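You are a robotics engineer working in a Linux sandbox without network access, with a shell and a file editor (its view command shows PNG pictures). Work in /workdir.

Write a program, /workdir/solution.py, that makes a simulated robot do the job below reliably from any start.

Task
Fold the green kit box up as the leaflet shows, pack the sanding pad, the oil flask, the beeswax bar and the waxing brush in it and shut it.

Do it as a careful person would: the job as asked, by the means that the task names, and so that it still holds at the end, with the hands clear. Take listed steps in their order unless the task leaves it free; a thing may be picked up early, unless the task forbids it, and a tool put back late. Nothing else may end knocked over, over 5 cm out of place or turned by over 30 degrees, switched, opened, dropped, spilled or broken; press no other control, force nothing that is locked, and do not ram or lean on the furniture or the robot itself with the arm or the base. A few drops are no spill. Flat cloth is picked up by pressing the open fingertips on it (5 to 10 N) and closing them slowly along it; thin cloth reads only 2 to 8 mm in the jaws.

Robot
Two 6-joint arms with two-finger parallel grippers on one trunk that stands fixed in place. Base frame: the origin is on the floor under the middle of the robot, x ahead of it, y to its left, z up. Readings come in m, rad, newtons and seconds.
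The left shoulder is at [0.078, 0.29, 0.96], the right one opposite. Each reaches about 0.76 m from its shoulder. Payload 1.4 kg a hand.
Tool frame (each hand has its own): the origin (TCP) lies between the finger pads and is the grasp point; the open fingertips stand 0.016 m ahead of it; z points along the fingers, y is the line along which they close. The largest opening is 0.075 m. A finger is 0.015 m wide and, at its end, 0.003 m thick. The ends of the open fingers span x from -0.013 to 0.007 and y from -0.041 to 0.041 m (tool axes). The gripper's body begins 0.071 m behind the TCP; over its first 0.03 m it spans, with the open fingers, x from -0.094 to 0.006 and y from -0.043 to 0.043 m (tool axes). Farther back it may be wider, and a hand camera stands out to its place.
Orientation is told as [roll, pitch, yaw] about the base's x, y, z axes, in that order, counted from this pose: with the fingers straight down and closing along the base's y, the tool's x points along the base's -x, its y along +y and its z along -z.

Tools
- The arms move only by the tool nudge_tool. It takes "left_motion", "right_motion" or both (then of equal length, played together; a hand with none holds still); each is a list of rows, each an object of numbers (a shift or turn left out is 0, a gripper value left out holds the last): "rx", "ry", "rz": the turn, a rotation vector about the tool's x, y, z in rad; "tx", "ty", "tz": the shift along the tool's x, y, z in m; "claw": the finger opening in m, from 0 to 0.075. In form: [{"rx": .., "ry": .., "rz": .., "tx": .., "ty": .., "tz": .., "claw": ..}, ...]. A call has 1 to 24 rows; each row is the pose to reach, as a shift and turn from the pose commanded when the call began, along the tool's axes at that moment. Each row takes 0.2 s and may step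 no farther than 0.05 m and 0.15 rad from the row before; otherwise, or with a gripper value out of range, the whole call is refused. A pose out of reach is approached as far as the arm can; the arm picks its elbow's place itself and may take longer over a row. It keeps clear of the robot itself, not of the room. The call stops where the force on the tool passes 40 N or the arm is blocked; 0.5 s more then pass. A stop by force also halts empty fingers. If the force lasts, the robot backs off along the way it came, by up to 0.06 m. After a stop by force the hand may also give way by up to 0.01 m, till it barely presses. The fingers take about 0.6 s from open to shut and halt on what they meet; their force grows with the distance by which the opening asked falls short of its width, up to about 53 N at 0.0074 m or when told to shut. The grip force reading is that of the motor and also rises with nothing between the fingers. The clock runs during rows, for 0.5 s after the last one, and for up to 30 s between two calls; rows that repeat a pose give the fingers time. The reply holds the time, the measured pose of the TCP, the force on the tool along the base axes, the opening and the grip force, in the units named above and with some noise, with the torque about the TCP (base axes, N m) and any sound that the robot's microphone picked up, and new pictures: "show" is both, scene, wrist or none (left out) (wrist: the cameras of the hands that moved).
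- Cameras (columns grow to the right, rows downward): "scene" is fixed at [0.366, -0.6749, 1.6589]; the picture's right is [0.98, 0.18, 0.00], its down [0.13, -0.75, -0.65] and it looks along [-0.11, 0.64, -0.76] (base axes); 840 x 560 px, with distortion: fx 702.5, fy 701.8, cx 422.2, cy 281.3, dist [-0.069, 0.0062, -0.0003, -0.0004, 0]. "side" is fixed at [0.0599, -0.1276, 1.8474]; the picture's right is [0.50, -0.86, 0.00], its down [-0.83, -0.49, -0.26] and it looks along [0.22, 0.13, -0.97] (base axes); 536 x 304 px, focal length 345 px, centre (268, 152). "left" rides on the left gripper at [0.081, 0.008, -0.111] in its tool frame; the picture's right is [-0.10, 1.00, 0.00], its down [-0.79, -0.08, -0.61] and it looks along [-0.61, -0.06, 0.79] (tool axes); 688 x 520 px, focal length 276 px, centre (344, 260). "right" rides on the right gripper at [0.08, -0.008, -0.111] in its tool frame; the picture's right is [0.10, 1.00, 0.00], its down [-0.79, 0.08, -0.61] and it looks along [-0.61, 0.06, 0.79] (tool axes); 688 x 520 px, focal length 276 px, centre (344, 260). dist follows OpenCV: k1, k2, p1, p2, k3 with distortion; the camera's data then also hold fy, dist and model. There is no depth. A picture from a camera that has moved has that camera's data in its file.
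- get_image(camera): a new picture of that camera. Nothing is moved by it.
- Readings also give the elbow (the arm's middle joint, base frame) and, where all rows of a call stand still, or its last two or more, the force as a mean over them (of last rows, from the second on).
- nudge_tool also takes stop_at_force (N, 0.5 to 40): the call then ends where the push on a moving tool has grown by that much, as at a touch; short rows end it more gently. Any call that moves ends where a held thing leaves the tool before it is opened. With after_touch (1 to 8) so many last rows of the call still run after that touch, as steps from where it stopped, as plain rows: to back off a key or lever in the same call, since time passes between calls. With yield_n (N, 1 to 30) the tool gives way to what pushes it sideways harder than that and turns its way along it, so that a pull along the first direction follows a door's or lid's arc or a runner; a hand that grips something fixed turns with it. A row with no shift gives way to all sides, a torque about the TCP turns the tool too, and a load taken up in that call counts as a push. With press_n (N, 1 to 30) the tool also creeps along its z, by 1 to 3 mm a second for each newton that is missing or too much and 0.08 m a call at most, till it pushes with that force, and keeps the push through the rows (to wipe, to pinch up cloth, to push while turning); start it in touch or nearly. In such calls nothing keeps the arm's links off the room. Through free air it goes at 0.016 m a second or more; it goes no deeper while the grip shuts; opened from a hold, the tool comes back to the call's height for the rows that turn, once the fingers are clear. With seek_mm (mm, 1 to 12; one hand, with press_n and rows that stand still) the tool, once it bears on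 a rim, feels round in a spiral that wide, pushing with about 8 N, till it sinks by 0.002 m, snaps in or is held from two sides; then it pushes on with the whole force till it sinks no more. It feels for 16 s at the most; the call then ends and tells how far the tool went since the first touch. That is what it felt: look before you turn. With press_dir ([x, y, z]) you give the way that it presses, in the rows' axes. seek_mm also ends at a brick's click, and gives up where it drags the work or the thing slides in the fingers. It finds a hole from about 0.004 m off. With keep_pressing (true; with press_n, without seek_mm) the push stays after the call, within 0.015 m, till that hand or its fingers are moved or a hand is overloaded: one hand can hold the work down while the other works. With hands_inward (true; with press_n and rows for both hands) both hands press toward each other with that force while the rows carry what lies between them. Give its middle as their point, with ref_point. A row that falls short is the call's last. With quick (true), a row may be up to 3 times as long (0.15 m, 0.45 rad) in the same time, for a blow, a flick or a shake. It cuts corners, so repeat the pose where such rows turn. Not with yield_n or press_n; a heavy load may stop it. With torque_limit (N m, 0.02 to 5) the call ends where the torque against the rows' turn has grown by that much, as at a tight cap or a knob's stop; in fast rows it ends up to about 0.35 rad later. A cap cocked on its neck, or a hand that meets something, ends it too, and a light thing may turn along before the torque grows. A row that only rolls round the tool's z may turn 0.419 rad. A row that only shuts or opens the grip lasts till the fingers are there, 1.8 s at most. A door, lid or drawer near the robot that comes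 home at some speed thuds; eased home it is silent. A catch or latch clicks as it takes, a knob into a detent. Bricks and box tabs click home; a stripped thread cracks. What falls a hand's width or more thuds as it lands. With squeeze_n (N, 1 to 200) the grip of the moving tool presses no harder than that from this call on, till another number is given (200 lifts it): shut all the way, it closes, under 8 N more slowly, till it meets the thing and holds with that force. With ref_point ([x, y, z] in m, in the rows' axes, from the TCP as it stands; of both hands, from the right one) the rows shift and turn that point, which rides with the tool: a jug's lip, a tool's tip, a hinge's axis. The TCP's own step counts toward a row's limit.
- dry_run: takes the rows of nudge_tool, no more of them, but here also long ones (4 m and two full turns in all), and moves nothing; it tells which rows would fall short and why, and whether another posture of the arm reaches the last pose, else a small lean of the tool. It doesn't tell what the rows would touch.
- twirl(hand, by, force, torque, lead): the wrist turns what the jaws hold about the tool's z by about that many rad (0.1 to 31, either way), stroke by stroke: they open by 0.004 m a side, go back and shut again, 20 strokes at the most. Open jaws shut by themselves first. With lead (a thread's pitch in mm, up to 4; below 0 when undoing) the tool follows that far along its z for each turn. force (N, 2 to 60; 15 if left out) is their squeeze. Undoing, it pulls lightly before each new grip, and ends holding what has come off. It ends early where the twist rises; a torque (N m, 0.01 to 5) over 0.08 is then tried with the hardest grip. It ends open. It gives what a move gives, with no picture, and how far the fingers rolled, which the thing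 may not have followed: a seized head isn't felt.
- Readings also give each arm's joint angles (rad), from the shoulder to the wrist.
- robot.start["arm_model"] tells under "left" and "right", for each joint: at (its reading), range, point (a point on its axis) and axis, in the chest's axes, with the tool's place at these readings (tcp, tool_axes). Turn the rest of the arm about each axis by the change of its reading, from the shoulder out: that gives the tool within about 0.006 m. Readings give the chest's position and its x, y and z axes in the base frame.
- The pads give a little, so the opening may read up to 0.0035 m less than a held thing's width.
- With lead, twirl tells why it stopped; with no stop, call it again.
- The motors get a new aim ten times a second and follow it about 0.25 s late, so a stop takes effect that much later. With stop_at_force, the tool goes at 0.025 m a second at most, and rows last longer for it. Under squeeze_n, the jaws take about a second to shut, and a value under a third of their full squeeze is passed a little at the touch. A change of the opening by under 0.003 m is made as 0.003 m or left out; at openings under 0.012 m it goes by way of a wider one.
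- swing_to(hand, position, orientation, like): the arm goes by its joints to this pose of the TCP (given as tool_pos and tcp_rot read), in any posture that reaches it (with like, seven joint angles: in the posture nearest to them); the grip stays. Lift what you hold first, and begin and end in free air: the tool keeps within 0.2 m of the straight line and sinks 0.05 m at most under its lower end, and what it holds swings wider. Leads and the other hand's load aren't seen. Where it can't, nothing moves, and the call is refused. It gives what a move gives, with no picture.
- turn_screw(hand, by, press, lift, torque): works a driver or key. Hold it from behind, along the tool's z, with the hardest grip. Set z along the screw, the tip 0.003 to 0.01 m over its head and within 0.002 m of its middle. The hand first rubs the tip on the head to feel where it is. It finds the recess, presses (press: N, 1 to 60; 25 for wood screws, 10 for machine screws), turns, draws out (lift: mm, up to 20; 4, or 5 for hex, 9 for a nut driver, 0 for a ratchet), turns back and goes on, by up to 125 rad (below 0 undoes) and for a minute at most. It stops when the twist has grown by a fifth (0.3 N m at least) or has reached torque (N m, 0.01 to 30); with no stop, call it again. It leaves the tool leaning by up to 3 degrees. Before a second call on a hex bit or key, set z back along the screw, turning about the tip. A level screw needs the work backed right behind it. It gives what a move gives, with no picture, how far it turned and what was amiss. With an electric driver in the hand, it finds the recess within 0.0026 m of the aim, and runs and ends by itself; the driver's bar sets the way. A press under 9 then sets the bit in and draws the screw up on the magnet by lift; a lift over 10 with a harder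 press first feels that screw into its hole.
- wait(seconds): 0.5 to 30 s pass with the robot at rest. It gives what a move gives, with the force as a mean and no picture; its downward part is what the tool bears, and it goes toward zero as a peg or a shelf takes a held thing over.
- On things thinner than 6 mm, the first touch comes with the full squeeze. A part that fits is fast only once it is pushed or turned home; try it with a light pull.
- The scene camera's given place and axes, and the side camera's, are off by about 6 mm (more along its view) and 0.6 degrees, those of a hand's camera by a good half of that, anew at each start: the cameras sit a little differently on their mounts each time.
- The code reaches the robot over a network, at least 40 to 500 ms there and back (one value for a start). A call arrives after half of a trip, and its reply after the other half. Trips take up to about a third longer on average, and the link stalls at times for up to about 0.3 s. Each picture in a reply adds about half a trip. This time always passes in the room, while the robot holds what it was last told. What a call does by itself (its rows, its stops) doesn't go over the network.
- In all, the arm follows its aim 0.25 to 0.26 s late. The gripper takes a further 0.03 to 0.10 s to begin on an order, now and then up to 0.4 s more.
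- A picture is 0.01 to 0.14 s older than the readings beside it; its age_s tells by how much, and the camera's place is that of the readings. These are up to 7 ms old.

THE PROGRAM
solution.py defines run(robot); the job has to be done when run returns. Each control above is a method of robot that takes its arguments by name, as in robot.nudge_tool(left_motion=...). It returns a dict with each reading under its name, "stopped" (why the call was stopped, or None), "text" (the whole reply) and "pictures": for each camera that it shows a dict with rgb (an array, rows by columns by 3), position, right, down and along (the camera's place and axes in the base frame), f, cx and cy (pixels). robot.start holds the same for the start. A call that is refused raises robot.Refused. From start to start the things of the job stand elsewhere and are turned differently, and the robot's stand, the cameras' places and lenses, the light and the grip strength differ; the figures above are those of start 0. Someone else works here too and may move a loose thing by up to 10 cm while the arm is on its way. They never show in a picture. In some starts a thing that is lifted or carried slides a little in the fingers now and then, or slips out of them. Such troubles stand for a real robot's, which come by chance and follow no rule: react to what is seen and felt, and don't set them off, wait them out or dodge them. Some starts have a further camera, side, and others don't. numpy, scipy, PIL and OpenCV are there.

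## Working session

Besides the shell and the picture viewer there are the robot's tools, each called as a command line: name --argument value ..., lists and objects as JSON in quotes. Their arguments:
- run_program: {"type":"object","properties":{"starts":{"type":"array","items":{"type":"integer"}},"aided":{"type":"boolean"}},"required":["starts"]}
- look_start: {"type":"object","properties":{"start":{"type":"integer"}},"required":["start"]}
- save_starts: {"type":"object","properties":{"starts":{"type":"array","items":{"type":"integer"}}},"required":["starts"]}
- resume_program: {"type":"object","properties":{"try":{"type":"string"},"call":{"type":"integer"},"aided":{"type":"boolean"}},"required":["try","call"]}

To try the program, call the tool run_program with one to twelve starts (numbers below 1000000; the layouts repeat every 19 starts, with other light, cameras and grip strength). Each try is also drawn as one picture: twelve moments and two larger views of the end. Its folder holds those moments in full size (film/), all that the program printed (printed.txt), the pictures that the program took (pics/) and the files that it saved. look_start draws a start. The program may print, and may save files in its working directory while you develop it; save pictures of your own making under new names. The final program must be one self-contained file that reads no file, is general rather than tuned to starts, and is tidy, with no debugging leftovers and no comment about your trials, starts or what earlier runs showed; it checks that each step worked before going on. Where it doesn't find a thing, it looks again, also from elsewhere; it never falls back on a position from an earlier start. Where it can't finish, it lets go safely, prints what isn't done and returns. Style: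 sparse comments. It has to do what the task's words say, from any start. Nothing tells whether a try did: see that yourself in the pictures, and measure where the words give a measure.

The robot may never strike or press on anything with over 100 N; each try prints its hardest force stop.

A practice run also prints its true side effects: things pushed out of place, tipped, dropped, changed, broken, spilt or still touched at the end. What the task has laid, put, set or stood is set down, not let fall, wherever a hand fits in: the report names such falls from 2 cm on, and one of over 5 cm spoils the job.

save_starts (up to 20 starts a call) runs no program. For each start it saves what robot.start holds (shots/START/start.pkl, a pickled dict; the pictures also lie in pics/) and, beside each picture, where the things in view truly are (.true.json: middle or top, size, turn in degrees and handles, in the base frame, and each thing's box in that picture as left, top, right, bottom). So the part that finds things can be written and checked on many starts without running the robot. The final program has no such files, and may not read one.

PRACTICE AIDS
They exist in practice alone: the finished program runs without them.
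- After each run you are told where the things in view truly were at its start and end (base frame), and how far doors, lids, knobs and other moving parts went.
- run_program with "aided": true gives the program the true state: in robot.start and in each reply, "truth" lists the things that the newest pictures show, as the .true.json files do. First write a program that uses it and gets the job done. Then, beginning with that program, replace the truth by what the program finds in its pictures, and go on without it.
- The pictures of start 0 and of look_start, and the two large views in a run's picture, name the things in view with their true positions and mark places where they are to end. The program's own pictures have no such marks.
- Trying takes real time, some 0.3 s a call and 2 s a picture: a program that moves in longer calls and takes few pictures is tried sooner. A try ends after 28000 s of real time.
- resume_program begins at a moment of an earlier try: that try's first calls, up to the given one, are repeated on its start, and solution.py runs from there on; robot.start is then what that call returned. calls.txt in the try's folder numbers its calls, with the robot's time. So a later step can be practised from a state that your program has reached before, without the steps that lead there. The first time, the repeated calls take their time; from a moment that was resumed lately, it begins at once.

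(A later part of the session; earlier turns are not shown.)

```bash
cd /workdir && cat src/kin.py src/arm.py src/box.py src/geo.py src/job.py src/p1.py src/p2.py; cat mk.sh res.sh sum.sh tr.sh lg.sh
```

```text
import re
from contextlib import suppress
from itertools import product

import numpy as np
import cv2
from scipy.ndimage import map_coordinates
from scipy.spatial import ConvexHull
from scipy.spatial.distance import cdist
from scipy.spatial.transform import Rotation as Rot

HANDS = ('left', 'right')
EX, EY, EZ = np.eye(3)
DOWN = np.diag([-1.0, 1.0, -1.0])
rad, deg = np.radians, np.degrees


def unit(v):
    v = np.asarray(v, float)
    return v / np.linalg.norm(v)


def expm(w):
    return cv2.Rodrigues(np.asarray(w, float))[0]


def logm(R):
    return Rot.from_matrix(R).as_rotvec()


def frame(R=np.eye(3), p=(0, 0, 0)):
    T = np.eye(4)
    T[:3, :3], T[:3, 3] = R, p
    return T


def inv(T):
    return frame(T[:3, :3].T, -T[:3, :3].T @ T[:3, 3])


def apply(T, pts):
    return np.asarray(pts, float) @ T[:3, :3].T + T[:3, 3]


def wrap(a):
    return (a + np.pi) % (2 * np.pi) - np.pi


# ---------------------------------------------------------------- arm kinematics
# joints: base yaw, shoulder, elbow, wrist pitch, wrist yaw, roll
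UPPER, FORE, FORE_BEND, WRIST = 0.264, 0.2523, 0.2417, 0.074
TOOL_OFFSET = np.array([0.044, 0.0, 0.1667])
Q_LOW = np.array([-2.55, -1.53, 0.27, -1.535, -1.535, -2.059])
Q_HIGH = np.array([2.55, 2.05, 3.05, 1.535, 1.535, 2.059])
BASES = {'left': np.array([0.06, 0.3, 0.96]), 'right': np.array([0.06, -0.3, 0.96])}


def chain(hand, q):
    """The tool's pose, and a point and the axis of each joint."""
    R = expm(EZ * q[0])
    side = R[:, 1]
    pts = [BASES[hand], BASES[hand] + 0.02 * R[:, 0]]
    pts.append(pts[1] + UPPER * (R @ [np.sin(q[1]), 0, np.cos(q[1])]))
    a = q[1] + q[2] - FORE_BEND
    pts.append(pts[2] + FORE * (R @ [np.sin(a), 0, np.cos(a)]))
    R = R @ expm(EY * (q[1] + q[2] + q[3]))
    pts += 2 * [pts[3] + WRIST * R[:, 2]]
    axes = [EZ, side, side, side, R[:, 0]]
    R = R @ expm(EX * q[4]) @ expm(EZ * q[5])
    axes.append(R[:, 2])
    return frame(R, pts[4] + R @ TOOL_OFFSET), np.array(pts), np.array(axes)


def fk(hand, q):
    return chain(hand, q)[0]


def ik(hand, T):
    """Joint angles of a tool pose, and the length by which the arm falls short (below 0: to spare)."""
    R = T[:3, :3]
    w = T[:3, 3] - R @ TOOL_OFFSET - BASES[hand]
    yaw = np.arctan2(w[1], w[0])
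    L = expm(-EZ * yaw) @ R
    pitch = np.arctan2(L[0, 2], L[2, 2]) % (2 * np.pi)
    swing = -np.arcsin(np.clip(L[1, 2], -1, 1))
    roll = np.arctan2(L[1, 0], L[1, 1])
    r = np.hypot(w[0], w[1]) - 0.02 - WRIST * np.sin(pitch)
    h = w[2] - WRIST * np.cos(pitch)
    d = np.hypot(r, h)
    bend = np.arccos(np.clip((d * d - UPPER ** 2 - FORE ** 2) / (2 * UPPER * FORE), -1, 1))
    shoulder = np.arctan2(r, h) - np.arctan2(FORE * np.sin(bend), UPPER + FORE * np.cos(bend))
    elbow = bend + FORE_BEND
    return np.array([yaw, shoulder, elbow, pitch - shoulder - elbow, swing, roll]), d - UPPER - FORE


def jacobian(hand, q):
    T, pts, axes = chain(hand, q)
    return np.vstack([np.cross(axes, T[:3, 3] - pts).T, axes.T])


def read_pose(reply, hand):
    return frame(Rot.from_euler('xyz', reply[hand + '_tcp_rot']).as_matrix() @ DOWN, reply[hand + '_tool_pos'])


# ---------------------------------------------------------------- true arm pose from the readings
FRICTION = np.array([4.5, 12.0, 10.0, 7.5, 7.5, 7.0]) / 1000
STIFFNESS = np.array([75.0, 75.0, 80.0, 14.0, 12.0, 10.0])
BACKLASH = np.array([3.4, 0.7, 0.3, 0.3, 0.8, 0.7]) / 1000
# joint offsets, sag per N m, base turn and shift, camera turn and shift
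PRIOR_MEAN = np.r_[np.zeros(6), 0.001, 0.001, 0.01, 0.01, np.zeros(12)]
PRIOR_SD = np.r_[[0.015] * 3, [0.045] * 3, 0.001, 0.0015, 0.005, 0.008, [0.006] * 3, [0.003] * 3, [0.005] * 3, [0.003] * 3]
TIP_Z = 0.016
MOST_OFFSET = 0.18  # an arm that lags its aim by much more counts as blocked


def gravity_torques(hand, q):
    T, pts, axes = chain(hand, q)
    mass = np.array([1.47, 0.98, 0.47, 0.4, 0.9])
    at = np.array([(pts[1] + pts[2]) / 2, (pts[2] + pts[3]) / 2, pts[3], pts[4], apply(T, [-0.044, 0, -0.11])])
    out = []
    for j in range(1, 5):
        lever = mass[j - 1:] @ (at[j - 1:] - pts[j])
        out.append(9.81 * (lever[0] * axes[j][1] - lever[1] * axes[j][0]))
    return np.array(out)


class Arm:
    def __init__(self, hand, start):
        self.hand = hand
        self.x = PRIOR_MEAN.copy()
        self.mount = inv(read_pose(start, hand)) @ cam_pose(start['pictures'][hand])
        self.resync(start)
        self.read(start)

    def resync(self, reply):
        self.cmd = read_pose(reply, self.hand)
        self.aim = self.spring = ik(self.hand, self.cmd)[0]
        self.way, self.bias, self.fade, self.strain = np.zeros((4, 6))

    def read(self, reply):
        self.q = ik(self.hand, read_pose(reply, self.hand))[0]
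        self.lag = np.tanh((ik(self.hand, self.cmd)[0] - self.q) / 0.004)
        self.width = reply[self.hand + '_width']
        self.grip = reply[self.hand + '_grip_force']
        self.force = np.array(reply.get(self.hand + '_mean force', reply[self.hand + '_wrist_force']))

    def true_pose(self, q, lag, x=None, load=None):
        x = self.x if x is None else x
        load = gravity_torques(self.hand, q) if load is None else load
        return frame(expm(x[10:13]), x[13:16]) @ fk(self.hand, q + x[:6] + np.r_[0, x[6:10] * load, 0] - BACKLASH * lag)

    def camera_mount(self, x=None):
        x = self.x if x is None else x
        return self.mount @ frame(expm(x[16:19]), x[19:22])

    @property
    def pose(self):
        return self.true_pose(self.q, self.lag)

    @property
    def goal(self):
        return self.true_pose(self.aim, np.zeros(6))

    def joints_for(self, T):
        x = self.x
        q, short = ik(self.hand, inv(frame(expm(x[10:13]), x[13:16])) @ T)
        return q - x[:6] - np.r_[0, x[6:10] * gravity_torques(self.hand, q), 0], short

    def command(self, step):
        """The pose to command so that the soft joints come to the step's pose, or push from there with its force."""
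        q, short = self.joints_for(step.T)
        if short > 0.02 or (q < Q_LOW - 0.15).any() or (q > Q_HIGH + 0.15).any():
            raise Setback(f'a pose is out of the {self.hand} arm\'s reach')
        self.bias = np.where(np.abs(self.bias) > np.abs(self.fade), self.bias - self.fade, 0)
        offsets = self.bias + self.yielding(q, step.push, step.point)
        offsets = offsets / max(1.0, np.abs(offsets).max() / MOST_OFFSET)
        spring, self.strain = q + offsets, offsets * STIFFNESS
        self.way = np.clip(self.way + (spring - self.spring) / 0.004, -1, 1)
        self.aim, self.spring = q, spring
        return fk(self.hand, np.clip(spring + (FRICTION + BACKLASH) * self.way, Q_LOW, Q_HIGH))

    def yielding(self, q, force, point):
        return self.levers(q, point) @ force / STIFFNESS

    def levers(self, q, point=(0, 0, TIP_Z)):
        T, pts, axes = chain(self.hand, q)
        return np.cross(axes, apply(T, point) - pts)

    def load(self, offsets):
        """The force at the fingertips that goes with these deflections of the joints."""
        return np.linalg.lstsq(self.levers(self.q) / (FRICTION * STIFFNESS)[:, None], offsets / FRICTION, rcond=None)[0]

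    def make_up(self, gain, limit):
        self.bias = self.bias + gain * (self.aim - self.q + BACKLASH * self.lag)
        self.bias *= min(1.0, limit / (np.linalg.norm(self.load(self.bias)) + 1e-9))

    def rows(self, targets):
        out = []
        for T, claw in targets:
            D = inv(self.cmd) @ T
            out.append(dict(zip(('tx', 'ty', 'tz', 'rx', 'ry', 'rz'), map(float, np.r_[D[:3, 3], logm(D[:3, :3])]))))
            if claw is not None:
                out[-1]['claw'] = float(np.clip(claw, 0, OPEN))
        self.cmd = targets[-1][0]
        return out


def between(A, B, t):
    return frame(A[:3, :3] @ expm(logm(A[:3, :3].T @ B[:3, :3]) * t), A[:3, 3] + (B[:3, 3] - A[:3, 3]) * t)


def line(A, B, step=0.03, turn=0.12):
    n = int(max(np.linalg.norm(B[:3, 3] - A[:3, 3]) / step, np.linalg.norm(logm(A[:3, :3].T @ B[:3, :3])) / turn)) + 1
    return [between(A, B, (i + 1) / n) for i in range(n)]


def tool(z, x=None, y=None):
    """Tool axes with z along z and with x or y as near as can be to the given way."""
    z = unit(z)
    x = np.cross(y, z) if x is None else np.asarray(x, float)
    x = unit(x - z * (x @ z))
    return np.c_[x, np.cross(z, x), z]


def at_point(R, point, own=(0, 0, TIP_Z)):
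    """The tool pose with axes R that puts the hand's own point at the given point."""
    return frame(R, np.asarray(point, float) - R @ np.asarray(own, float))


# ---------------------------------------------------------------- the box
# Flat, in mm: the base's middle is the origin, the front wall lies toward +y and the lid toward -y.
TABLE = 0.74
CARD = 0.003


def panel_table():
    """For each panel: its parent, a point of its crease, the way it runs from there, and its outline."""
    def rect(x0, x1, y0, y1):
        return [(x0, y0), (x1, y0), (x1, y1), (x0, y1)]
    wing = [(87.1, -134), (96, -136), (105.5, -142.3), (114.5, -152.8), (123.3, -166.5), (131.8, -183), (131.8, -242.4), (87.1, -259.5)]
    ear = [(95, 70.8), (142.6, 70.8), (142.6, 112), (132.7, 131), (95, 131)]
    table = {
        'base': (None, (0, 0), (1, 0), rect(-91.5, 91.5, -74.1, 74.1)),
        'front wall': ('base', (0, 74.1), (0, 1), rect(-92.8, 92.8, 74.1, 127)),
        'wall top': ('front wall', (0, 127), (0, 1), rect(-88.8, 88.8, 127, 134)),
        'inner wall': ('wall top', (0, 134), (0, 1), [(-88.6, 134), (88.6, 134), (85.3, 186), (-85.3, 186)]),
        'back wall': ('base', (0, -74.1), (0, -1), rect(-91.8, 91.8, -127.1, -74.1)),
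        'lid': ('back wall', (0, -127.1), (0, -1), rect(-87.3, 87.3, -264.9, -127.1)),
        'flap': ('lid', (0, -264.9), (0, -1), [(-82, -264.9), (82, -264.9), (71.5, -309.4), (-71.5, -309.4)])}
    for s, name in ((1, 'left'), (-1, 'right')):
        table[name + ' side'] = ('base', (91.5 * s, 0), (s, 0), rect(91.5 * s, 144.6 * s, -72.2, 72.2))
        table[name + ' wing'] = ('lid', (87.1 * s, -212), (s, 0), [(x * s, y) for x, y in wing])
        for t, end in ((1, 'front'), (-1, 'back')):
            table[f'{name} {end} ear'] = (name + ' side', (118.8 * s, 70.8 * t), (0, t), [(x * s, y * t) for x, y in ear])
    return table


class Panel:
    """Its own frame lies in the crease, x running out along the card and z out of its inner face."""

    def __init__(self, parent, pivot, out, outline):
        self.parent = parent
        self.flat = frame(np.c_[[*out, 0], [-out[1], out[0], 0], EZ], np.r_[pivot, 1.5] / 1000)
        self.outline = apply(inv(self.flat), np.c_[outline, np.full(len(outline), 1.5)] / 1000)
        self.low, self.high = self.outline.min(0) - EZ * CARD / 2, self.outline.max(0) + EZ * CARD / 2
        self.length, self.width = self.high[0], self.high[1] - self.low[1]


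PANELS = {name: Panel(*entry) for name, entry in panel_table().items()}
LINKS = {name: inv(PANELS[p.parent].flat) @ p.flat if p.parent else p.flat for name, p in PANELS.items()}


def bend(angle):
    c, s = np.cos(rad(angle)), np.sin(rad(angle))
    return frame([[c, 0, -s], [0, 1, 0], [s, 0, c]])


def kept_angle(angle):
    """What a crease keeps of a fold."""
    return max(0.0, 0.56 * (angle - 12), 0.65 * angle - 14.4)


class Box:
    def __init__(self, pose, angles=None):
        self.pose, self.angles = pose, dict(angles or dict.fromkeys(PANELS, 0.0))
        self.frames = {}
        for name, panel in PANELS.items():
            self.frames[name] = self.frames.get(panel.parent, pose) @ LINKS[name] @ bend(self.angles[name])

    def folded(self, angles):
        return Box(self.pose, {**self.angles, **angles})

    def moved(self, pose):
        return Box(pose, self.angles)

    def crease(self, name):
        return self.frames[PANELS[name].parent] @ LINKS[name]

    def gaps(self, spheres, names=PANELS):
        out = np.full(len(spheres), 1.0)
        for name in names:
            F, panel = self.frames[name], PANELS[name]
            p = (spheres[:, :3] - F[:3, 3]) @ F[:3, :3]
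            out = np.minimum(out, np.linalg.norm(p - np.clip(p, panel.low, panel.high), axis=1))
        return out - spheres[:, 3]


# ---------------------------------------------------------------- shapes of the hands
OPEN = 0.075
# a finger from its tip back, in mm: z, the x of its sloping back, its thickness; its front is at x = 7
PROFILE = np.array([(16, -3, 1.5), (-13, -25, 6), (-36, -48, 14), (-55, -92, 21), (-71, -92, 21)])


def finger_at(z):
    return [np.interp(-z, -PROFILE[:, 0], PROFILE[:, i]) for i in (1, 2)]


def finger_spheres():
    out = []
    for z in (15, 9, 2, -6, -15, -25, -37, -50, -64):
        back, thick = finger_at(z)
        out += [(x, thick / 2, z, thick / 2) for x in np.linspace(back + thick / 4, 7 - thick / 2, int((7 - back) / max(thick, 9)) + 2)]
    return np.array(out) / 1000


def finger_edges():
    out = []
    for z in np.arange(16, -56, -1.5):
        back, thick = finger_at(z)
        out += [(x, y, z) for x in (7, back) for y in (0, thick)]
    return np.array(out) / 1000


FINGER, EDGES = finger_spheres(), finger_edges()
BODY = np.array([(x, y, -86, 19) for x in (-80, -56, -32, -8) for y in (-29, 0, 29)] + [(-44, 0, z, 32) for z in (-115, -140, -165, -190)]
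                + [(x, 0, -123, 9) for x in (0, 15, 30, 45, 60)] + [(86, 0, -120, 24)]) / 1000
# how far each sphere of an arm lies behind the fingertips
SETBACK = np.r_[np.tile(TIP_Z - FINGER[:, 2], 2), TIP_Z - BODY[:, 2], np.full(14, 0.3)]


def arm_spheres(hand, T, width, q):
    own = np.vstack([(FINGER + [0, width / 2, 0, 0]) * [1, s, 1, 1] for s in (1, -1)] + [BODY])
    _, pts, axes = chain(hand, q)
    links = [np.r_[pts[4] + 0.06 * s * axes[4], 0.04] for s in (1, -1)] + [np.r_[pts[3], 0.05]]
    links += [np.r_[a + (b - a) * t, 0.045] for a, b, n in ((pts[3], pts[2], 6), (pts[2], pts[1], 5)) for t in np.arange(1, n + 1) / n]
    return np.vstack([np.c_[apply(T, own[:, :3]), own[:, 3]], links])


def gaps_between(A, B):
    return (cdist(A[:, :3], B[:, :3]) - B[:, 3]).min(1) - A[:, 3]


def gaps_to_block(spheres, F, low, high):
    p = (spheres[:, :3] - F[:3, 3]) @ F[:3, :3]
    return np.linalg.norm(p - np.clip(p, low, high), axis=1) - spheres[:, 3]


def turn(axis, degrees):
    return expm(np.asarray(axis, float) * rad(degrees))


def shifted(T, by):
    return frame(T[:3, :3], T[:3, 3] + by)


# ---------------------------------------------------------------- the job
ON_BASE = [('base', spot) for spot in ((0, -0.03), (0, 0.03), (0, -0.05), (0, 0.05), (0, 0), (0.04, 0), (-0.04, 0))]
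ON_LID = [('lid', spot) for spot in ((0.02, 0), (0, 0), (0.02, 0.03), (0.02, -0.03), (0.05, 0), (-0.015, 0))]
ON_RIM = [('wall top', (0.0035, along)) for along in (0, 0.04, -0.04, 0.07, -0.07)]
ALL_CAMERAS = ('scene', 'side') + HANDS


def any_angle(name, top=130):
    return [{name: angle} for angle in range(-12, top, 3)]


def inspect(rig, choices):
    """Measures some folds; where the box is not seen at its place, it is sought anew."""
    for _ in range(3):
        rig.sight.loosen(0.002)
        if rig.sight.settle(rig.pictures(*ALL_CAMERAS), choices):
            rig.checked(choices)
            return
        rig.clear()
        find_box(rig, rig.pictures(*ALL_CAMERAS))
    raise Trouble('the box is not to be seen')


def persist(rig, what, done, action, choices, tries=6):
    """Repeats an action till the pictures show that it has worked."""
    for rig.tries in range(tries):
        if done():
            return
        try:
            action()
        except Setback as why:
            say('SETBACK', why)
            rig.clear()
        inspect(rig, choices)
    if not done():
        raise Trouble(f'could not {what}')


def fold_panel(rig, name, top, enough, places, holds):
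    def action():
        if rig.box.angles[name] < 9:
            peel(rig, [name], places, holds)
        else:
            fold_over(rig, name, top, places, holds)
    persist(rig, 'fold the ' + name, lambda: rig.box.angles[name] > enough, action, [any_angle(name)], 8)


def far_first(rig, part):
    return sorted((f'left {part}', f'right {part}'), key=lambda name: -rig.box.frames[name][0, 3])


def fold_sides(rig):
    for name in far_first(rig, 'side'):
        fold_panel(rig, name, 161, 80, [0, 0.03, -0.03, 0.055, -0.055], ON_BASE)


def fold_ears(rig, end):
    for name in far_first(rig, end + ' ear')[::-1]:
        persist(rig, 'fold the ' + name, lambda: rig.box.angles[name] > 76, lambda: fold_ear(rig, name, ON_BASE), [any_angle(name)], 4)


def fold_front(rig):
    def total():
        return sum(rig.box.angles[name] for name in FRONT)
    persist(rig, 'lift the inner wall', lambda: total() > 9, lambda: peel(rig, FRONT[1:], [0, 0.012, -0.012], ON_BASE), [any_angle('inner wall', 50)])
    rig.mark('peeled')
    shapes = [dict(zip(FRONT, angles)) for angles in product((0, 15, 30, 45, 60, 75, 90), (0, 20, 45, 85), (15, 35, 55, 75, 95, 112))]
    persist(rig, 'fold the front wall', lambda: total() > 262, lambda: roll_front(rig, ON_BASE), [shapes], 3)


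def fold_back(rig):
    def action():
        if rig.box.angles['flap'] < 9:
            peel(rig, ['flap'], [0, 0.03, -0.03, 0.05, -0.05], ON_BASE)
        else:
            raise_back(rig, ON_BASE)
    persist(rig, 'raise the back wall', lambda: rig.box.angles['back wall'] > 9, action, [any_angle('back wall', 60), any_angle('flap', 60)])


def fold_lid(rig):
    for name in far_first(rig, 'wing'):
        fold_panel(rig, name, 168, 84, [0, 0.015, -0.015], ON_LID)
    rig.mark('wings')
    fold_panel(rig, 'flap', 100, 42, [0, 0.02, -0.02, 0.045, -0.045], ON_LID)
    let_go(rig)
    for hand in HANDS:
        rig.travel(hand, home_pose(hand))
    inspect(rig, [any_angle('back wall', 60)])


def get_ready(rig):
    pictures = [rig.sight.prepare(name, data) for name, data in rig.robot.start['pictures'].items()]
    find_box(rig, pictures)
    rig.leaflet = find_leaflet(rig, pictures)
    for hand in HANDS:
        rig.travel(hand, home_pose(hand))
    rig.look('scene', 'side')
    for hand in HANDS:
        calibrate(rig, hand)
        rig.travel(hand, home_pose(hand))

STAGES=[('cal',lambda g: g.blind or get_ready(g)),('sides',fold_sides),('frontears',lambda g:fold_ears(g,'front')),('tray',fold_front),('backears',lambda g:fold_ears(g,'back')),
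        ('back',fold_back),('folded',fold_lid),('shut',lambda g:shut_lid(g,ON_RIM))]
def stages(g,first,last):
    names=[n for n,_ in STAGES]
    for n,f in STAGES[names.index(first):names.index(last)+1]: f(g); g.mark(n)
def play(g): stages(g,'cal','shut')

def play(g):
    for name in far_first(g, 'side'):
        fold_panel(g, name, 160, 80, [0, 0.03, -0.03, 0.055, -0.055], ON_BASE)
    g.mark('sides')
    stages(g,'frontears','tray')
#!/bin/bash
cd /workdir; for f in kin arm box geo eye rig survey fold $(ls src | grep -E '^(pack|shut|job)\.py' | sed 's/.py//' | awk '{a[$0]=1} END{split("pack shut job",o); for(i=1;i<4;i++) if(a[o[i]]) print o[i]}') dev "$@"; do cat src/$f.py; done > solution.py; python3 -m py_compile solution.py
#!/bin/bash
# res.sh RUN MARK files... : build with a saved state
f=$(ls /workdir/runs/$1*/ck_$2_*.txt); echo $f; shift 2
cd /workdir; ./mk.sh "$@"; echo "STATE = '$(cat $f)'" >> solution.py
#!/bin/bash
# overview of a run without the traces
for d in /workdir/runs/$1*; do echo "== $(basename $d)"; grep -v "^   [0-9]\|holder\|STOP call\|^  [0-9]* look" $d/log.txt | sed -E 's/fw=(89|9.) wt=8. iw=9. //g; s/[lr]s=(89|9.) //g; s/[lr]fe=(89|90) //g; s/[lr]be=8[6-9] //g; s/ \| 0\.[0-9]+ 0\.[0-9]+ -?[0-9]+//; s/pose \[[^]]*\] -?[0-9.]+//; s/\(.(base|lid|wall top)., /(/; s/ reach 0\.[0-9]//; s/ \{\}//; s/; the commanded.*//; s/, /,/g' | cut -c1-${2:-140} | awk '/^=>/{printf " %s", $0; next} {printf "\n%s", $0}' ; echo; done
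#!/bin/bash
# tr.sh RUN from to : the traces of some calls
awk -v a=$2 -v b=$3 '{n=$1+0; if($1=="=>")n=$2; if(n>0)c=n; if(c>=a&&c<=b)print}' /workdir/runs/$1/log.txt | sed -E 's/fw=(89|9.) wt=8. iw=9. //g; s/[lr]be=(8[6-9]|90) //g; s/ \| 0\.[0-9]+ 0\.[0-9]+ -?[0-9]+//; s/ +/ /g; s/\[ /[/g' | cut -c1-${4:-150}
#!/bin/bash
cat /workdir/runs/$1*/log.txt | sed -E 's/fw=(89|9.) wt=8. iw=9. //g; s/[lr]s=(89|90) //g; s/[lr]fe=(89|90) //g; s/[lr]be=8[6-9] //g' | cut -c1-${2:-220}
```

```bash
cd /workdir && cat src/fold.py
```

```text
# ---------------------------------------------------------------- folding
CREASE = 1.2  # N m that a metre of crease resists with


def resistance(name, angle, rest):
    """The moment of a crease that is bent on from where it rests. A side's ears come down on the flat walls and must bend too."""
    return CREASE * PANELS[name].width * (np.clip((angle - rest) / (12 + 0.9 * rest), 0, 1) + name.endswith('side') * np.interp(angle, (130, 145), (0, 1)))


def hand_axes(F, tilt, lean, roll, skew=0):
    """Pointing at a panel that lies flat in F, tilted over its crease and leaning along it; at roll 0 the jaws close across it."""
    return F[:3, :3] @ turn(EY, -tilt) @ turn(EZ, skew) @ turn(EX, -lean) @ turn(EZ, roll) @ tool(-EZ, x=EY)


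def finger_points(claw, side):
    sides = (1, -1) if side == 0 else (side,)
    return np.vstack([(EDGES + [0, claw / 2, 0]) * [1, s, 1] for s in sides])


def against(box, name, R, along, overlap, side=0, back=0.0, flank=True):
    """The pose in which a finger of the shut hand (side 0: both) touches a panel's outer face, its tip that far from the free edge,
    and the place on the panel where it touches. With flank, a panel that has not come upright yet is met by the finger's flank on its edge.
    """
    F, panel = box.frames[name], PANELS[name]
    out, normal = F[:3, 0], F[:3, 2]
    edge = apply(F, (panel.length, along, -CARD / 2))
    if flank and normal[2] > 0:
        tip, away = edge - EZ * min(overlap, edge[2] - TABLE - 0.001), np.cross(F[:3, 1], EZ)
    else:
        tip, away = edge - overlap * out, -normal
    T = at_point(R, tip, (0.002, 0, TIP_Z))
    p = (apply(T, finger_points(0, side)) - edge) @ F[:3, :3]
    depth = p[:, 2] / -(away @ normal)
    reach = p[:, 0] + depth * (away @ out)
    on = (reach < 0.001) & (p[:, 1] + along > panel.low[1]) & (p[:, 1] + along < panel.high[1])
    first = np.argmax(np.where(on, depth, -1 - reach))
    return shifted(T, away * (back + depth[first])), (panel.length + reach[first], along + p[first, 1])


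def pushing(box, name, T, load):
    """A step that pushes a panel on; while that lies low, also toward its crease so that its edge stays on the finger."""
    F = box.frames[name]
    return Step(T, 0.0, -F[:3, 0] * np.interp(F[2, 2], (0.3, 0.8), (0.5, 6.0)) * (load > 0), box=box, normal=F[:3, 2], load=load, slant=F[:3, 2])


def hold_steps(box, option, force=20.0):
    name, spot, heading, lean, roll = option
    R = turn(EZ, heading) @ turn(EY, lean) @ turn(EZ, roll) @ DOWN
    own = (0.007 if R[2, 0] < 0 else -0.003, 0, TIP_Z)
    return [Step(at_point(R, apply(box.frames[name], (*spot, 0)) + EZ * CARD / 2, own), 0.0, -force * EZ, own)]


def hold_options(hand, box, holds):
    options = []
    for rank, (name, spot) in enumerate(holds):
        way = BASES[hand] - apply(box.frames[name], (*spot, 0))
        home = deg(np.arctan2(way[1], way[0]))
        options += [(0.4 * rank + (swing / 60) ** 2 + ((lean - 38) / 16) ** 2 + (roll % 180 != 0) * 0.3, (name, spot, round(home + swing), lean, roll))
                    for swing, lean, roll in product(range(-80, 81, 20), (15, 28, 38, 46), range(0, 360, 45))]
    return options


def approach(rig, hand, pose_of, claw):
    """Travels to a pose close to the work, looks from there, and makes up for what that shows."""
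    rig.travel(hand, pose_of(), claw)
    rig.sight.loosen(0.002)
    if not rig.look(hand) and not rig.look('scene', 'side'):
        raise Setback('the box is not where it was')
    rig.follow(hand, [Step(pose_of())], limit=3)


def take_hold(rig, hand, hold):
    def step(tipped=False):
        rig.sight.tipped = tipped
        return hold_steps(rig.box, hold)[0]

    approach(rig, hand, lambda: shifted(step().T, 0.012 * EZ), 0.0)
    above, last = step().T, step(hold[0] == 'lid')
    down = [Step(T) for T in line(shifted(above, 0.006 * EZ), last.T, 0.007)]
    rig.ease(hand, down + [Step(last.T, 0.0, last.push * part, last.point) for part in (0.2, 0.5, 0.8, 1, 1)])
    rig.holder, rig.holding, rig.held = hand, last, hold[:2]


def let_go(rig):
    hand, step, tipped = rig.holder, rig.holding, rig.sight.tipped
    rig.holder, rig.sight.tipped = None, False
    if hand:
        rig.send({hand: [Step(step.T, 0.0, step.push * part, step.point) for part in (0.6, 0.3, 0)]})
        rig.withdraw(hand, 0.03 + 0.025 * tipped)


def swept_card(boxes):
    """Points on the edges of the panels that move from box to box, as spheres that may be passed more closely than an arm."""
    pts = [np.zeros((0, 3))]
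    for a, b in zip(boxes, boxes[1:]):
        change = {name: b.angles[name] - angle for name, angle in a.angles.items()}
        moving = [any(abs(change[link]) > 3 for link in lineage(name)) for name in NAMES]
        for t in np.linspace(0, 1, int(sum(map(abs, change.values())) / 8) + 2):
            frames = list(a.folded({name: a.angles[name] + t * by for name, by in change.items()}).frames.values())
            pts += [apply(frames[i], EDGE_AT[EDGE_PANEL == i][::2]) for i in np.flatnonzero(moving)]
    pts = np.vstack(pts)
    return np.c_[pts, np.full(len(pts), -0.005)]


def assign(rig, what, options, steps_of, holds):
    """Chooses which hand does a job and how, and has the other one hold the box down. Each new try varies the choice."""
    rig.sight.tipped = holds[0][0] == 'lid'
    box, plans = rig.box, []
    options = [(dislike + rig.tries * rig.dice.random(), option) for dislike, option in options]
    if rig.holder and rig.held in holds:
        hand = other(rig.holder)
        option, cost = rig.choose(hand, options, steps_of, rig.spheres(rig.holder))
        if option is not None and gaps_between(rig.spheres(rig.holder), swept_card([step.box for step in steps_of(option)])).min() > 0.012:
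            plans.append((cost - 3, hand, option, None))
    for hand in HANDS:
        option, cost = rig.choose(hand, options, steps_of, None, min([HOPELESS] + [plan[0] for plan in plans]))
        if option is None:
            continue
        helper, card = other(hand), swept_card([step.box for step in steps_of(option)])
        busy = np.vstack([rig.swept(hand, steps_of(option)), card])
        hold, _ = rig.choose(helper, hold_options(helper, box, holds), lambda o: hold_steps(box, o), busy, 400)
        if hold is None:
            continue
        steps = hold_steps(box, hold)
        option, cost = rig.choose(hand, options, steps_of, rig.swept(helper, steps))
        if option is not None:
            plans.append((cost + rig.cost(helper, steps, card) + 0.4 * holds.index(hold[:2]), hand, option, hold))
    if not plans:
        raise Trouble(f'no way to {what}')
    cost, hand, option, hold = min(plans, key=lambda plan: plan[0])
    if hold:
        rig.sight.tipped = bool(rig.holder) and rig.held[0] == 'lid'
        let_go(rig)
        if gaps_between(rig.spheres(hand), rig.swept(other(hand), hold_steps(box, hold))).min() < 0.08:
            rig.travel(hand, home_pose(hand))
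        take_hold(rig, other(hand), hold)
    rig.planned(hand, what, (option, hold), cost, lambda _: steps_of(option))
    return hand, option


def peel(rig, names, places, holds, down=14.0, squeeze=8.0, inward=6.0):
    """Lifts a low panel's edge: one fingertip rests on the card inside the crease, the other pinches the edge up."""
    length = sum(PANELS[name].length for name in names)
    rest = sum(rig.box.angles[name] for name in names)

    def grip(option, angle, inside=min(0.016, 0.069 - length), pin=None):
        along, lean, roll, skew, _ = option
        H = rig.box.crease(names[0])
        span = np.array([inside + length * np.cos(rad(angle)) + 0.005 * (angle == 0), length * np.sin(rad(angle))])
        R = hand_axes(H, deg(np.arctan2(span[1], span[0])) - 3, lean, roll, skew)
        width = min(OPEN, np.linalg.norm(span) / np.cos(rad(skew)))
        own = np.array([0.007 if R[2, 0] < -0.02 else -0.003, np.sign(-R[:, 1] @ H[:3, 0]) * width / 2, TIP_Z])
        pin = apply(H, (-inside, along, CARD / 2)) if pin is None else pin
        point = own * [1, np.interp(angle, (0, 6), (0.3, 1)), 1] + R[2] * span[1]
        push = -down * EZ - inward * H[:3, 0] * np.interp(angle, (0, 50), (1, 0.8))
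        return Step(at_point(R, pin, own), width, push, point, rig.box.folded({name: (rest + angle) / len(names) for name in names})), own

    options = [(i * 0.2 + (lean / 25) ** 2 + (skew / 7) ** 2 + ((50 - top) / 12) ** 2, (along, lean, roll, skew, top))
               for (i, along), lean, roll, skew, top in product(enumerate(places), (0, 15, -15, 28, -28, 38, -38), (0, 180), (0, 10, -10, 18, -18), (50, 43, 36, 29))]
    hand, option = assign(rig, 'lift the ' + names[-1], options, lambda o: [grip(o, angle)[0] for angle in (0, o[-1])], holds)
    arm, top = rig.arms[hand], option[-1]
    approach(rig, hand, lambda: shifted(grip(option, 0)[0].T, (0.012 + length * np.sin(rad(rest))) * EZ), grip(option, 0)[0].claw)
    start, own = grip(option, 0)
    rig.follow(hand, [Step(shifted(start.T, z * EZ)) for z in (0.005, 0.003)], limit=3)
    rig.send({hand: [Step(start.T, None, -part * down * EZ, start.point) for part in (0.15, 0.4, 0.7, 1)] + [start]}, rest=1)
    rig.trace(hand, start)
    rig.send({hand: [Step(start.T, 0.0, start.push, start.point)]}, squeeze_n=squeeze)
    rig.trace(hand, start)
    pin = apply(arm.pose, own * [1, arm.width / start.claw, 1])
    pin[2] = TABLE + CARD
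    inside = max(0.0, arm.width * np.cos(rad(option[3])) - length + 0.002)
    for angles in np.array_split(np.linspace(0, top, top // 3)[1:], 2):
        steps = [grip(option, angle, inside, pin)[0] for angle in angles]
        rig.send({hand: [Step(step.T, None, step.push, step.point) for step in steps]})
        rig.trace(hand, steps[-1])
        if arm.width < length - 0.012:
            break
    last = steps[-1]
    rig.send({hand: [Step(last.T, OPEN, -0.6 * down * EZ, own)] * 2}, squeeze_n=200)
    rig.ease(hand, [Step(last.T, None, -0.3 * down * EZ, own), Step(last.T), Step(shifted(last.T, 0.015 * EZ))])
    rig.sight.expect({names[-1]: kept_angle(rest + angles[-1] - 4)}, 6)


def overhang(R, F):
    """How far the shut fingers' flank that faces the crease hangs over."""
    p = finger_points(0, 0) @ R.T
    low, high = p[p[:, 2] < p[:, 2].min() + 0.005], p[p[:, 2] < p[:, 2].min() + 0.025]
    return deg(np.arctan2((low @ F[:3, 0]).min() - (high @ F[:3, 0]).min(), 0.02))


def fold_over(rig, name, top, places, holds):
    """Pushes a raised panel over with the shut fingers, then lets it spring back to what it keeps."""
    panel = PANELS[name]
    rig.sight.tipped = holds[0][0] == 'lid'
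    H, rest = rig.box.crease(name), rig.box.angles[name]
    deep = 0.3 * panel.length
    first = min(deep, panel.length * np.sin(rad(rest)) - 0.001)

    def push(option, angle, back=0.0):
        along, tilt, lean, roll = option
        now = rig.box.folded({name: angle})
        overlap = np.interp(angle, (55, 90), (first, deep))
        T, (out, _) = against(now, name, hand_axes(H, tilt, lean, roll), along, overlap, back=back)
        return pushing(now, name, T, (back <= 0) * resistance(name, angle + 1, rest) / max(out, panel.length - overlap))

    def press(angle, share=1.0):
        step = push(option, angle)
        return Step(step.T, 0.0, share * step.load * step.normal, box=step.box)

    hang = {pose: overhang(hand_axes(H, *pose), H) for pose in product((-25, -15, -5, 5, 15, 25), (0, 15, -15, 30, -30, 42, -42), range(0, 360, 45))}
    options = [(i * 0.2 + (max(0, h + 5) / 12) ** 2 + (pose[0] / 30) ** 2 + (pose[1] / 30) ** 2 + (pose[2] % 90 != 0) * 0.3, (along, *pose))
               for i, along in enumerate(places) for pose, h in hang.items() if h < 45]
    hand, option = assign(rig, 'fold the ' + name, options, lambda o: [push(o, rest, 0.008), push(o, 80), push(o, top)], holds)
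    approach(rig, hand, lambda: shifted(push(option, rest, 0.008).T, 0.008 * EZ), 0.0)
    rig.follow(hand, [Step(push(option, rest, 0.006).T)] * 2, limit=3)
    angles, free = np.linspace(rest, top, int((top - rest) / 9) + 2), rig.arms[hand].bias
    rig.follow(hand, [push(option, angle) for angle in angles[angles < 85]])
    rig.arms[hand].bias = free
    rig.follow(hand, [press(angle, 0.85) for angle in np.r_[angles[angles >= 85], top, top]], 8)
    kept = kept_angle(top)
    rig.ease(hand, [press(angle, max(0, 0.6 - i / 10)) for i, angle in enumerate(np.linspace(top, kept - 10, 12))] + [push(option, kept - 10, 0.006)], rows=8)
    rig.sight.expect({name: kept}, 6)
    rig.withdraw(hand)


def fold_ear(rig, name, holds, top=157):
    """One finger sweeps the ear in, the other backs the side wall, and the jaws close the fold."""
    rest, upward = rig.box.angles[name], np.sign(rig.box.crease(name)[2, 1])

    def touch(option, angle, back=0.0):
        tilts, lean, side = option
        wall = rig.box.frames[PANELS[name].parent]
        tilt = rad(np.interp(angle, (20, 110), tilts))
        R = tool(-wall[:3, 0] * np.cos(tilt) - wall[:3, 2] * np.sin(tilt), y=side * wall[:3, 2]) @ turn(EY, lean)
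        overlap = np.interp(angle, (80, 150), (0.016, 0.026))
        return against(rig.box.folded({name: angle}), name, R, -0.009 * upward, overlap, side, back, flank=False)

    def push(option, angle, back=0.0):
        T, side, wall = touch(option, angle, back)[0], option[2], rig.box.frames[PANELS[name].parent]
        behind = (apply(T, finger_points(0, -side)[::4]) - wall[:3, 3]) @ wall[:3, :3]
        claw = np.clip(behind[behind[:, 0] < 0.053, 2].max() + CARD / 2 + np.interp(angle, (90, 130), (0.006, 0)), 0, OPEN) if angle > 15 else 0.0
        return Step(T @ frame(p=(0, -side * claw / 2, 0)), claw, box=rig.box.folded({name: angle}))

    def tipping(option, angle):
        """A touch high up and near the crease would tip the side wall instead of turning the ear."""
        out, along = touch(option, angle)[1]
        return (0.027 + upward * along) / max(out, 0.005) * np.cos(rad(angle))

    options = [((first / 25) ** 2 + (last / 8) ** 2 + (lean / 25) ** 2 + sum((tipping(option, angle) / 0.9) ** 4 for angle in (25, 50)), option)
               for first, last, lean, side in product((-10, 0, 15, 30), (0, 8, 16), (0, 12, -12, 24, -24, 34, -34), (1, -1))
               for option in [((first, last), lean, side)]]
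    hand, option = assign(rig, 'fold the ' + name, options, lambda o: [push(o, rest, 0.012), push(o, 50), push(o, 100), push(o, top)], holds)
    approach(rig, hand, lambda: push(option, rest, 0.012).T, 0.0)
    angles = np.linspace(rest, top, int((top - rest) / 15) + 2)
    rig.follow(hand, [push(option, angle) for angle in angles] + [push(option, top)], limit=6)
    kept = kept_angle(top)
    rig.ease(hand, [push(option, angle) for angle in np.linspace(top, kept - 8, 10)])
    rig.sight.expect({name: kept}, 6)
    rig.sight.doubt([PANELS[name].parent], 3)
    rig.withdraw(hand, 0.05)


FRONT = ('front wall', 'wall top', 'inner wall')
LOCKED = {'front wall': 90, 'wall top': 85, 'inner wall': 95, 'left side': 89, 'right side': 89, 'left front ear': 90, 'right front ear': 90}
HEEL = np.array([-0.085, 0, -0.071])


def astride(rig, option, height, claw, down=0.0):
    """The jaws round the end of the double wall, the hand leaning so far that its heel lies on the wall's top."""
    lean, roll = option
    H, box = rig.box.crease('front wall'), rig.box.folded(LOCKED)
    ahead = hand_axes(H, 0, 0, roll)[:, 0]
    T = at_point(tool(-EZ, x=ahead) @ turn(EY, lean), apply(H, (-0.004, 0, height)) + 0.066 * ahead)
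    return Step(T, claw, -down * EZ - 2 * H[:3, 0], HEEL, box.folded(dict.fromkeys(FRONT, 0)))


TUNE = dict(hook=78, wall=84, hook2=70, over=12, lim=5, flat=6, low=0.4)


def roll_front(rig, holds):
    """Bends the inner wall into a hook, pushes the front wall up by it, and rolls it over the ears."""
    box = rig.box
    H = box.crease('front wall')
    wall, hook = box.angles['front wall'], box.angles['wall top'] + box.angles['inner wall']
    rest = wall + hook
    first = min(0.012, apply(box.frames['inner wall'], (0.052, 0, -CARD / 2))[2] - TABLE - 0.001)
    U = TUNE
    # the front wall's angle, the wall top's and the inner wall's, and the share of their strength that wall and hook resist with
    path = np.array([(wall, box.angles['wall top'], box.angles['inner wall'], 0, 0)] + [row for row in (
        (U['flat'] + 2, 16, 24, 0.9, 0.9), (U['flat'], U['hook'] * 0.4, U['hook'] * 0.6, U['low'], 1), (25, U['hook'] * 0.39, U['hook'] * 0.58, 1, 0.95), (U['wall'], U['hook2'] * 0.4, U['hook2'] * 0.6, 1, 0.85),
        (U['wall'] + 1, 30, 70, 0.9, 1.2), (88, 45, 95, 0.9, 1.3), (90, 90, 90, 0.9, 1)) if sum(row[:3]) > rest + 10 and row[0] > wall - 5])

    def state(total):
        row = [np.interp(total, path[:, :3].sum(1), column) for column in path.T]
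        return rig.box.folded(dict(zip(FRONT, row))), np.array(row[3:])

    def push(option, total, back=0.0):
        along, tilt, lean, roll, steep, _ = option
        now, shares = state(total)
        R = hand_axes(H, np.interp(total, (40, 70, 90, 145, 185, 225, 270), (tilt, U['over'], U['over'], -steep, -steep, -8, 8)), lean, roll)
        side = np.sign(-R[:, 1] @ H[:3, 0])
        T, (out, _) = against(now, 'inner wall', R, along, np.interp(total, (40, 75), (first, 0.012)), side, back, flank=total < 90)
        claw = np.interp(total, (105, 140), (0, 0.058))
        if total > 145:
            claw = min(0.058, trailing_gap(now, T, side) + np.interp(total, (175, 200), (0.005, 0)))
        touch = apply(now.frames['inner wall'], (out, along, 0))
        levers = np.array([np.cross(-H[:3, 1], touch - apply(now.frames[name], (x, along, 0))) for name, x in (('front wall', 0), ('wall top', 0.0035))])
        force = np.linalg.lstsq(np.vstack([levers, 0.004 * np.eye(3)]), np.r_[shares * CREASE * 0.18, 0, 0, 0], rcond=None)[0]
        force = force * np.interp(total, (200, 250), (1, 0)) - np.interp(total, (200, 235, 270), (0, 5, 3)) * EZ
        force -= now.frames['front wall'][:3, 0] * max(0, np.interp(total, (60, 90), (6.5, 0)) + force @ now.frames['front wall'][:3, 0]) * (total < 90)
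        return Step(T @ frame(p=(0, -side * claw / 2, 0)), claw, force * (back <= 0), (0, side * claw / 2, TIP_Z), now)

    def trailing_gap(now, T, side):
        F = now.frames['front wall']
        p = (apply(T, finger_points(0, -side)) - F[:3, 3]) @ F[:3, :3]
        way = -side * T[:3, 1] @ F[:3, :3]
        gap = (p[:, 2] + CARD / 2) / -way[2]
        reach = p[:, 0] + gap * way[0]
        return max(0.0, gap[reach < max(0.0545, reach.min() + 0.001)].max())

    def steps_of(option):
        rolling = [push(option, rest, 0.008)] + [push(option, total) for total in (80, 144, 180, 220, 266) if total > rest]
        return rolling + [astride(rig, (option[-1], option[3]), 0.01, 0.012, 20)]

    options = [(((0.055 - along) / 0.02) ** 2 + ((tilt + 15) / 12) ** 2 + (lean / 18) ** 2 + ((28 - steep) / 8) ** 2 + (22 - heel) / 2,
                (along * np.cos(rad(roll)), tilt, lean, roll, steep, heel))
               for along, tilt, lean, roll, steep, heel in product((0.055, 0.04, 0.025), (-15, -5, 5, 15), (0, 12, -12, 24, -24), (0, 180), (28, 20), (22, 19))]
    hand, option = assign(rig, 'fold the front wall', options, steps_of, holds)
    approach(rig, hand, lambda: shifted(push(option, rest, 0.008).T, 0.008 * EZ), push(option, rest).claw)
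    rig.follow(hand, [Step(push(option, rest, 0.006).T)] * 2, limit=3)
    totals = np.linspace(270, rest, int((270 - rest) / 9) + 2)[::-1]
    rig.follow(hand, [push(option, total) for total in totals], limit=U['lim'])
    rig.send({hand: [Step(push(option, 270).T, 0.0)]}, rest=4, squeeze_n=40)
    rig.trace(hand, push(option, 270))
    rig.mark('rolled')
    seat_tabs(rig, hand, (option[-1], option[3]))


def seat_tabs(rig, hand, option):
    """Presses the wall's top down with the heel of the hand while the jaws pinch the tabs into their slots."""
    arm = rig.arms[hand]

    def pressing(claw, down, rise=0.0):
        return astride(rig, option, apply(inv(rig.box.crease('front wall')), tip_of(arm.pose))[2] + rise, claw, down)

    arm.bias, rig.sounds = np.zeros(6), []
    rig.send({hand: [Step(T, 0.022) for T in line(arm.pose, astride(rig, option, 0.02, 0).T, 0.01, 0.06)]}, rest=1, squeeze_n=200)
    rig.follow(hand, [astride(rig, option, 0.018, 0.016), astride(rig, option, 0.016, 0.012)], limit=4)
    for downs in ((6, 13, 19, 24), (18, 27), (18, 30)):
        for down in downs:
            rig.send({hand: [pressing(0.012, down)]}, rest=1)
            rig.trace(hand, pressing(0.012, down))
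        rig.send({hand: [pressing(0.0, down)]}, rest=2)
        rig.trace(hand, pressing(0.0, 24))
        rig.send({hand: [pressing(0.016, down)]}, rest=2)
        rig.trace(hand, pressing(0.016, 24))
        if 'click' in rig.sounds:
            break
    rig.ease(hand, [pressing(0.03, down) for down in (24, 16, 8, 0)] + [pressing(0.03, 0, 0.01)])
    rig.sight.expect(LOCKED, 1)
    rig.travel(hand, home_pose(hand))


def raise_back(rig, holds):
    """Takes the flap loosely between the jaws, stands the back wall up by it, and lays the lid back again."""
    rest = rig.box.angles['flap']

    def held(option, angle):
        along, first, last, end, flip = option
        now = rig.box.folded({'back wall': angle, 'lid': np.interp(angle, (0, 20), (0, 4)), 'flap': np.interp(angle, (0, 30, 90), (max(rest, 36), 25, end))})
        F = now.frames['flap']
        R = tool(F[:3, :3] @ turn(EZ, np.interp(angle, (20, 85), (first, last))) @ -EX, y=flip * F[:3, 2])
        return Step(at_point(R, apply(F, (0.024, along, 0)), (0.002, 0, TIP_Z)), 0.006, box=now)

    def under(option, back):
        R, H = held(option, 0).T[:3, :3], rig.box.crease('flap')
        edge = PANELS['flap'].length * np.cos(rad(rest))
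        return Step(at_point(R, apply(H, (edge - 0.014 + back, option[0], 0.003)), (0.002, -np.sign(R[2, 1]) * 0.012, TIP_Z)), 0.024, box=rig.box)

    options = [((first / 30) ** 2 + ((last - first) / 50) ** 2 + (along / 0.06) ** 2 + ((15 - end) / 30) ** 2, (along, first, last, end, flip))
               for along, first, last, end, flip in product((0, 0.03, -0.03, 0.05, -0.05), (0, 15, -15, 30, -30, 45, -45), range(-60, 61, 15), (15, 0, -15), (1, -1))]
    hand, option = assign(rig, 'raise the back wall', options, lambda o: [under(o, 0.025), under(o, 0)] + [held(o, angle) for angle in (10, 45, 70, 90)], holds)
    approach(rig, hand, lambda: shifted(under(option, 0.025).T, 0.01 * EZ), 0.024)
    rig.follow(hand, [under(option, back) for back in (0.022, 0.012, 0.0, 0.0)], limit=3)
    rig.send({hand: [Step(shifted(under(option, 0).T, 0.008 * EZ), 0.012), held(option, 3)]}, rest=1)
    rig.trace(hand, held(option, 3))
    for start, end in ((3, 60), (60, 94), (94, 20), (20, 0)):
        rig.send({hand: [held(option, angle) for angle in np.linspace(start, end, abs(end - start) // 5 + 2)[1:]]})
        rig.trace(hand, held(option, end))
    rig.ease(hand, [held(option, angle) for angle in np.linspace(0, 20, 6)])
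    rig.send({hand: [Step(held(option, 20).T @ frame(p=-back * EZ), 0.03) for back in (0, 0, 0.015, 0.03, 0.045)]})
    rig.sight.expect({'back wall': 18, 'lid': 0, 'flap': 18}, 4)
```

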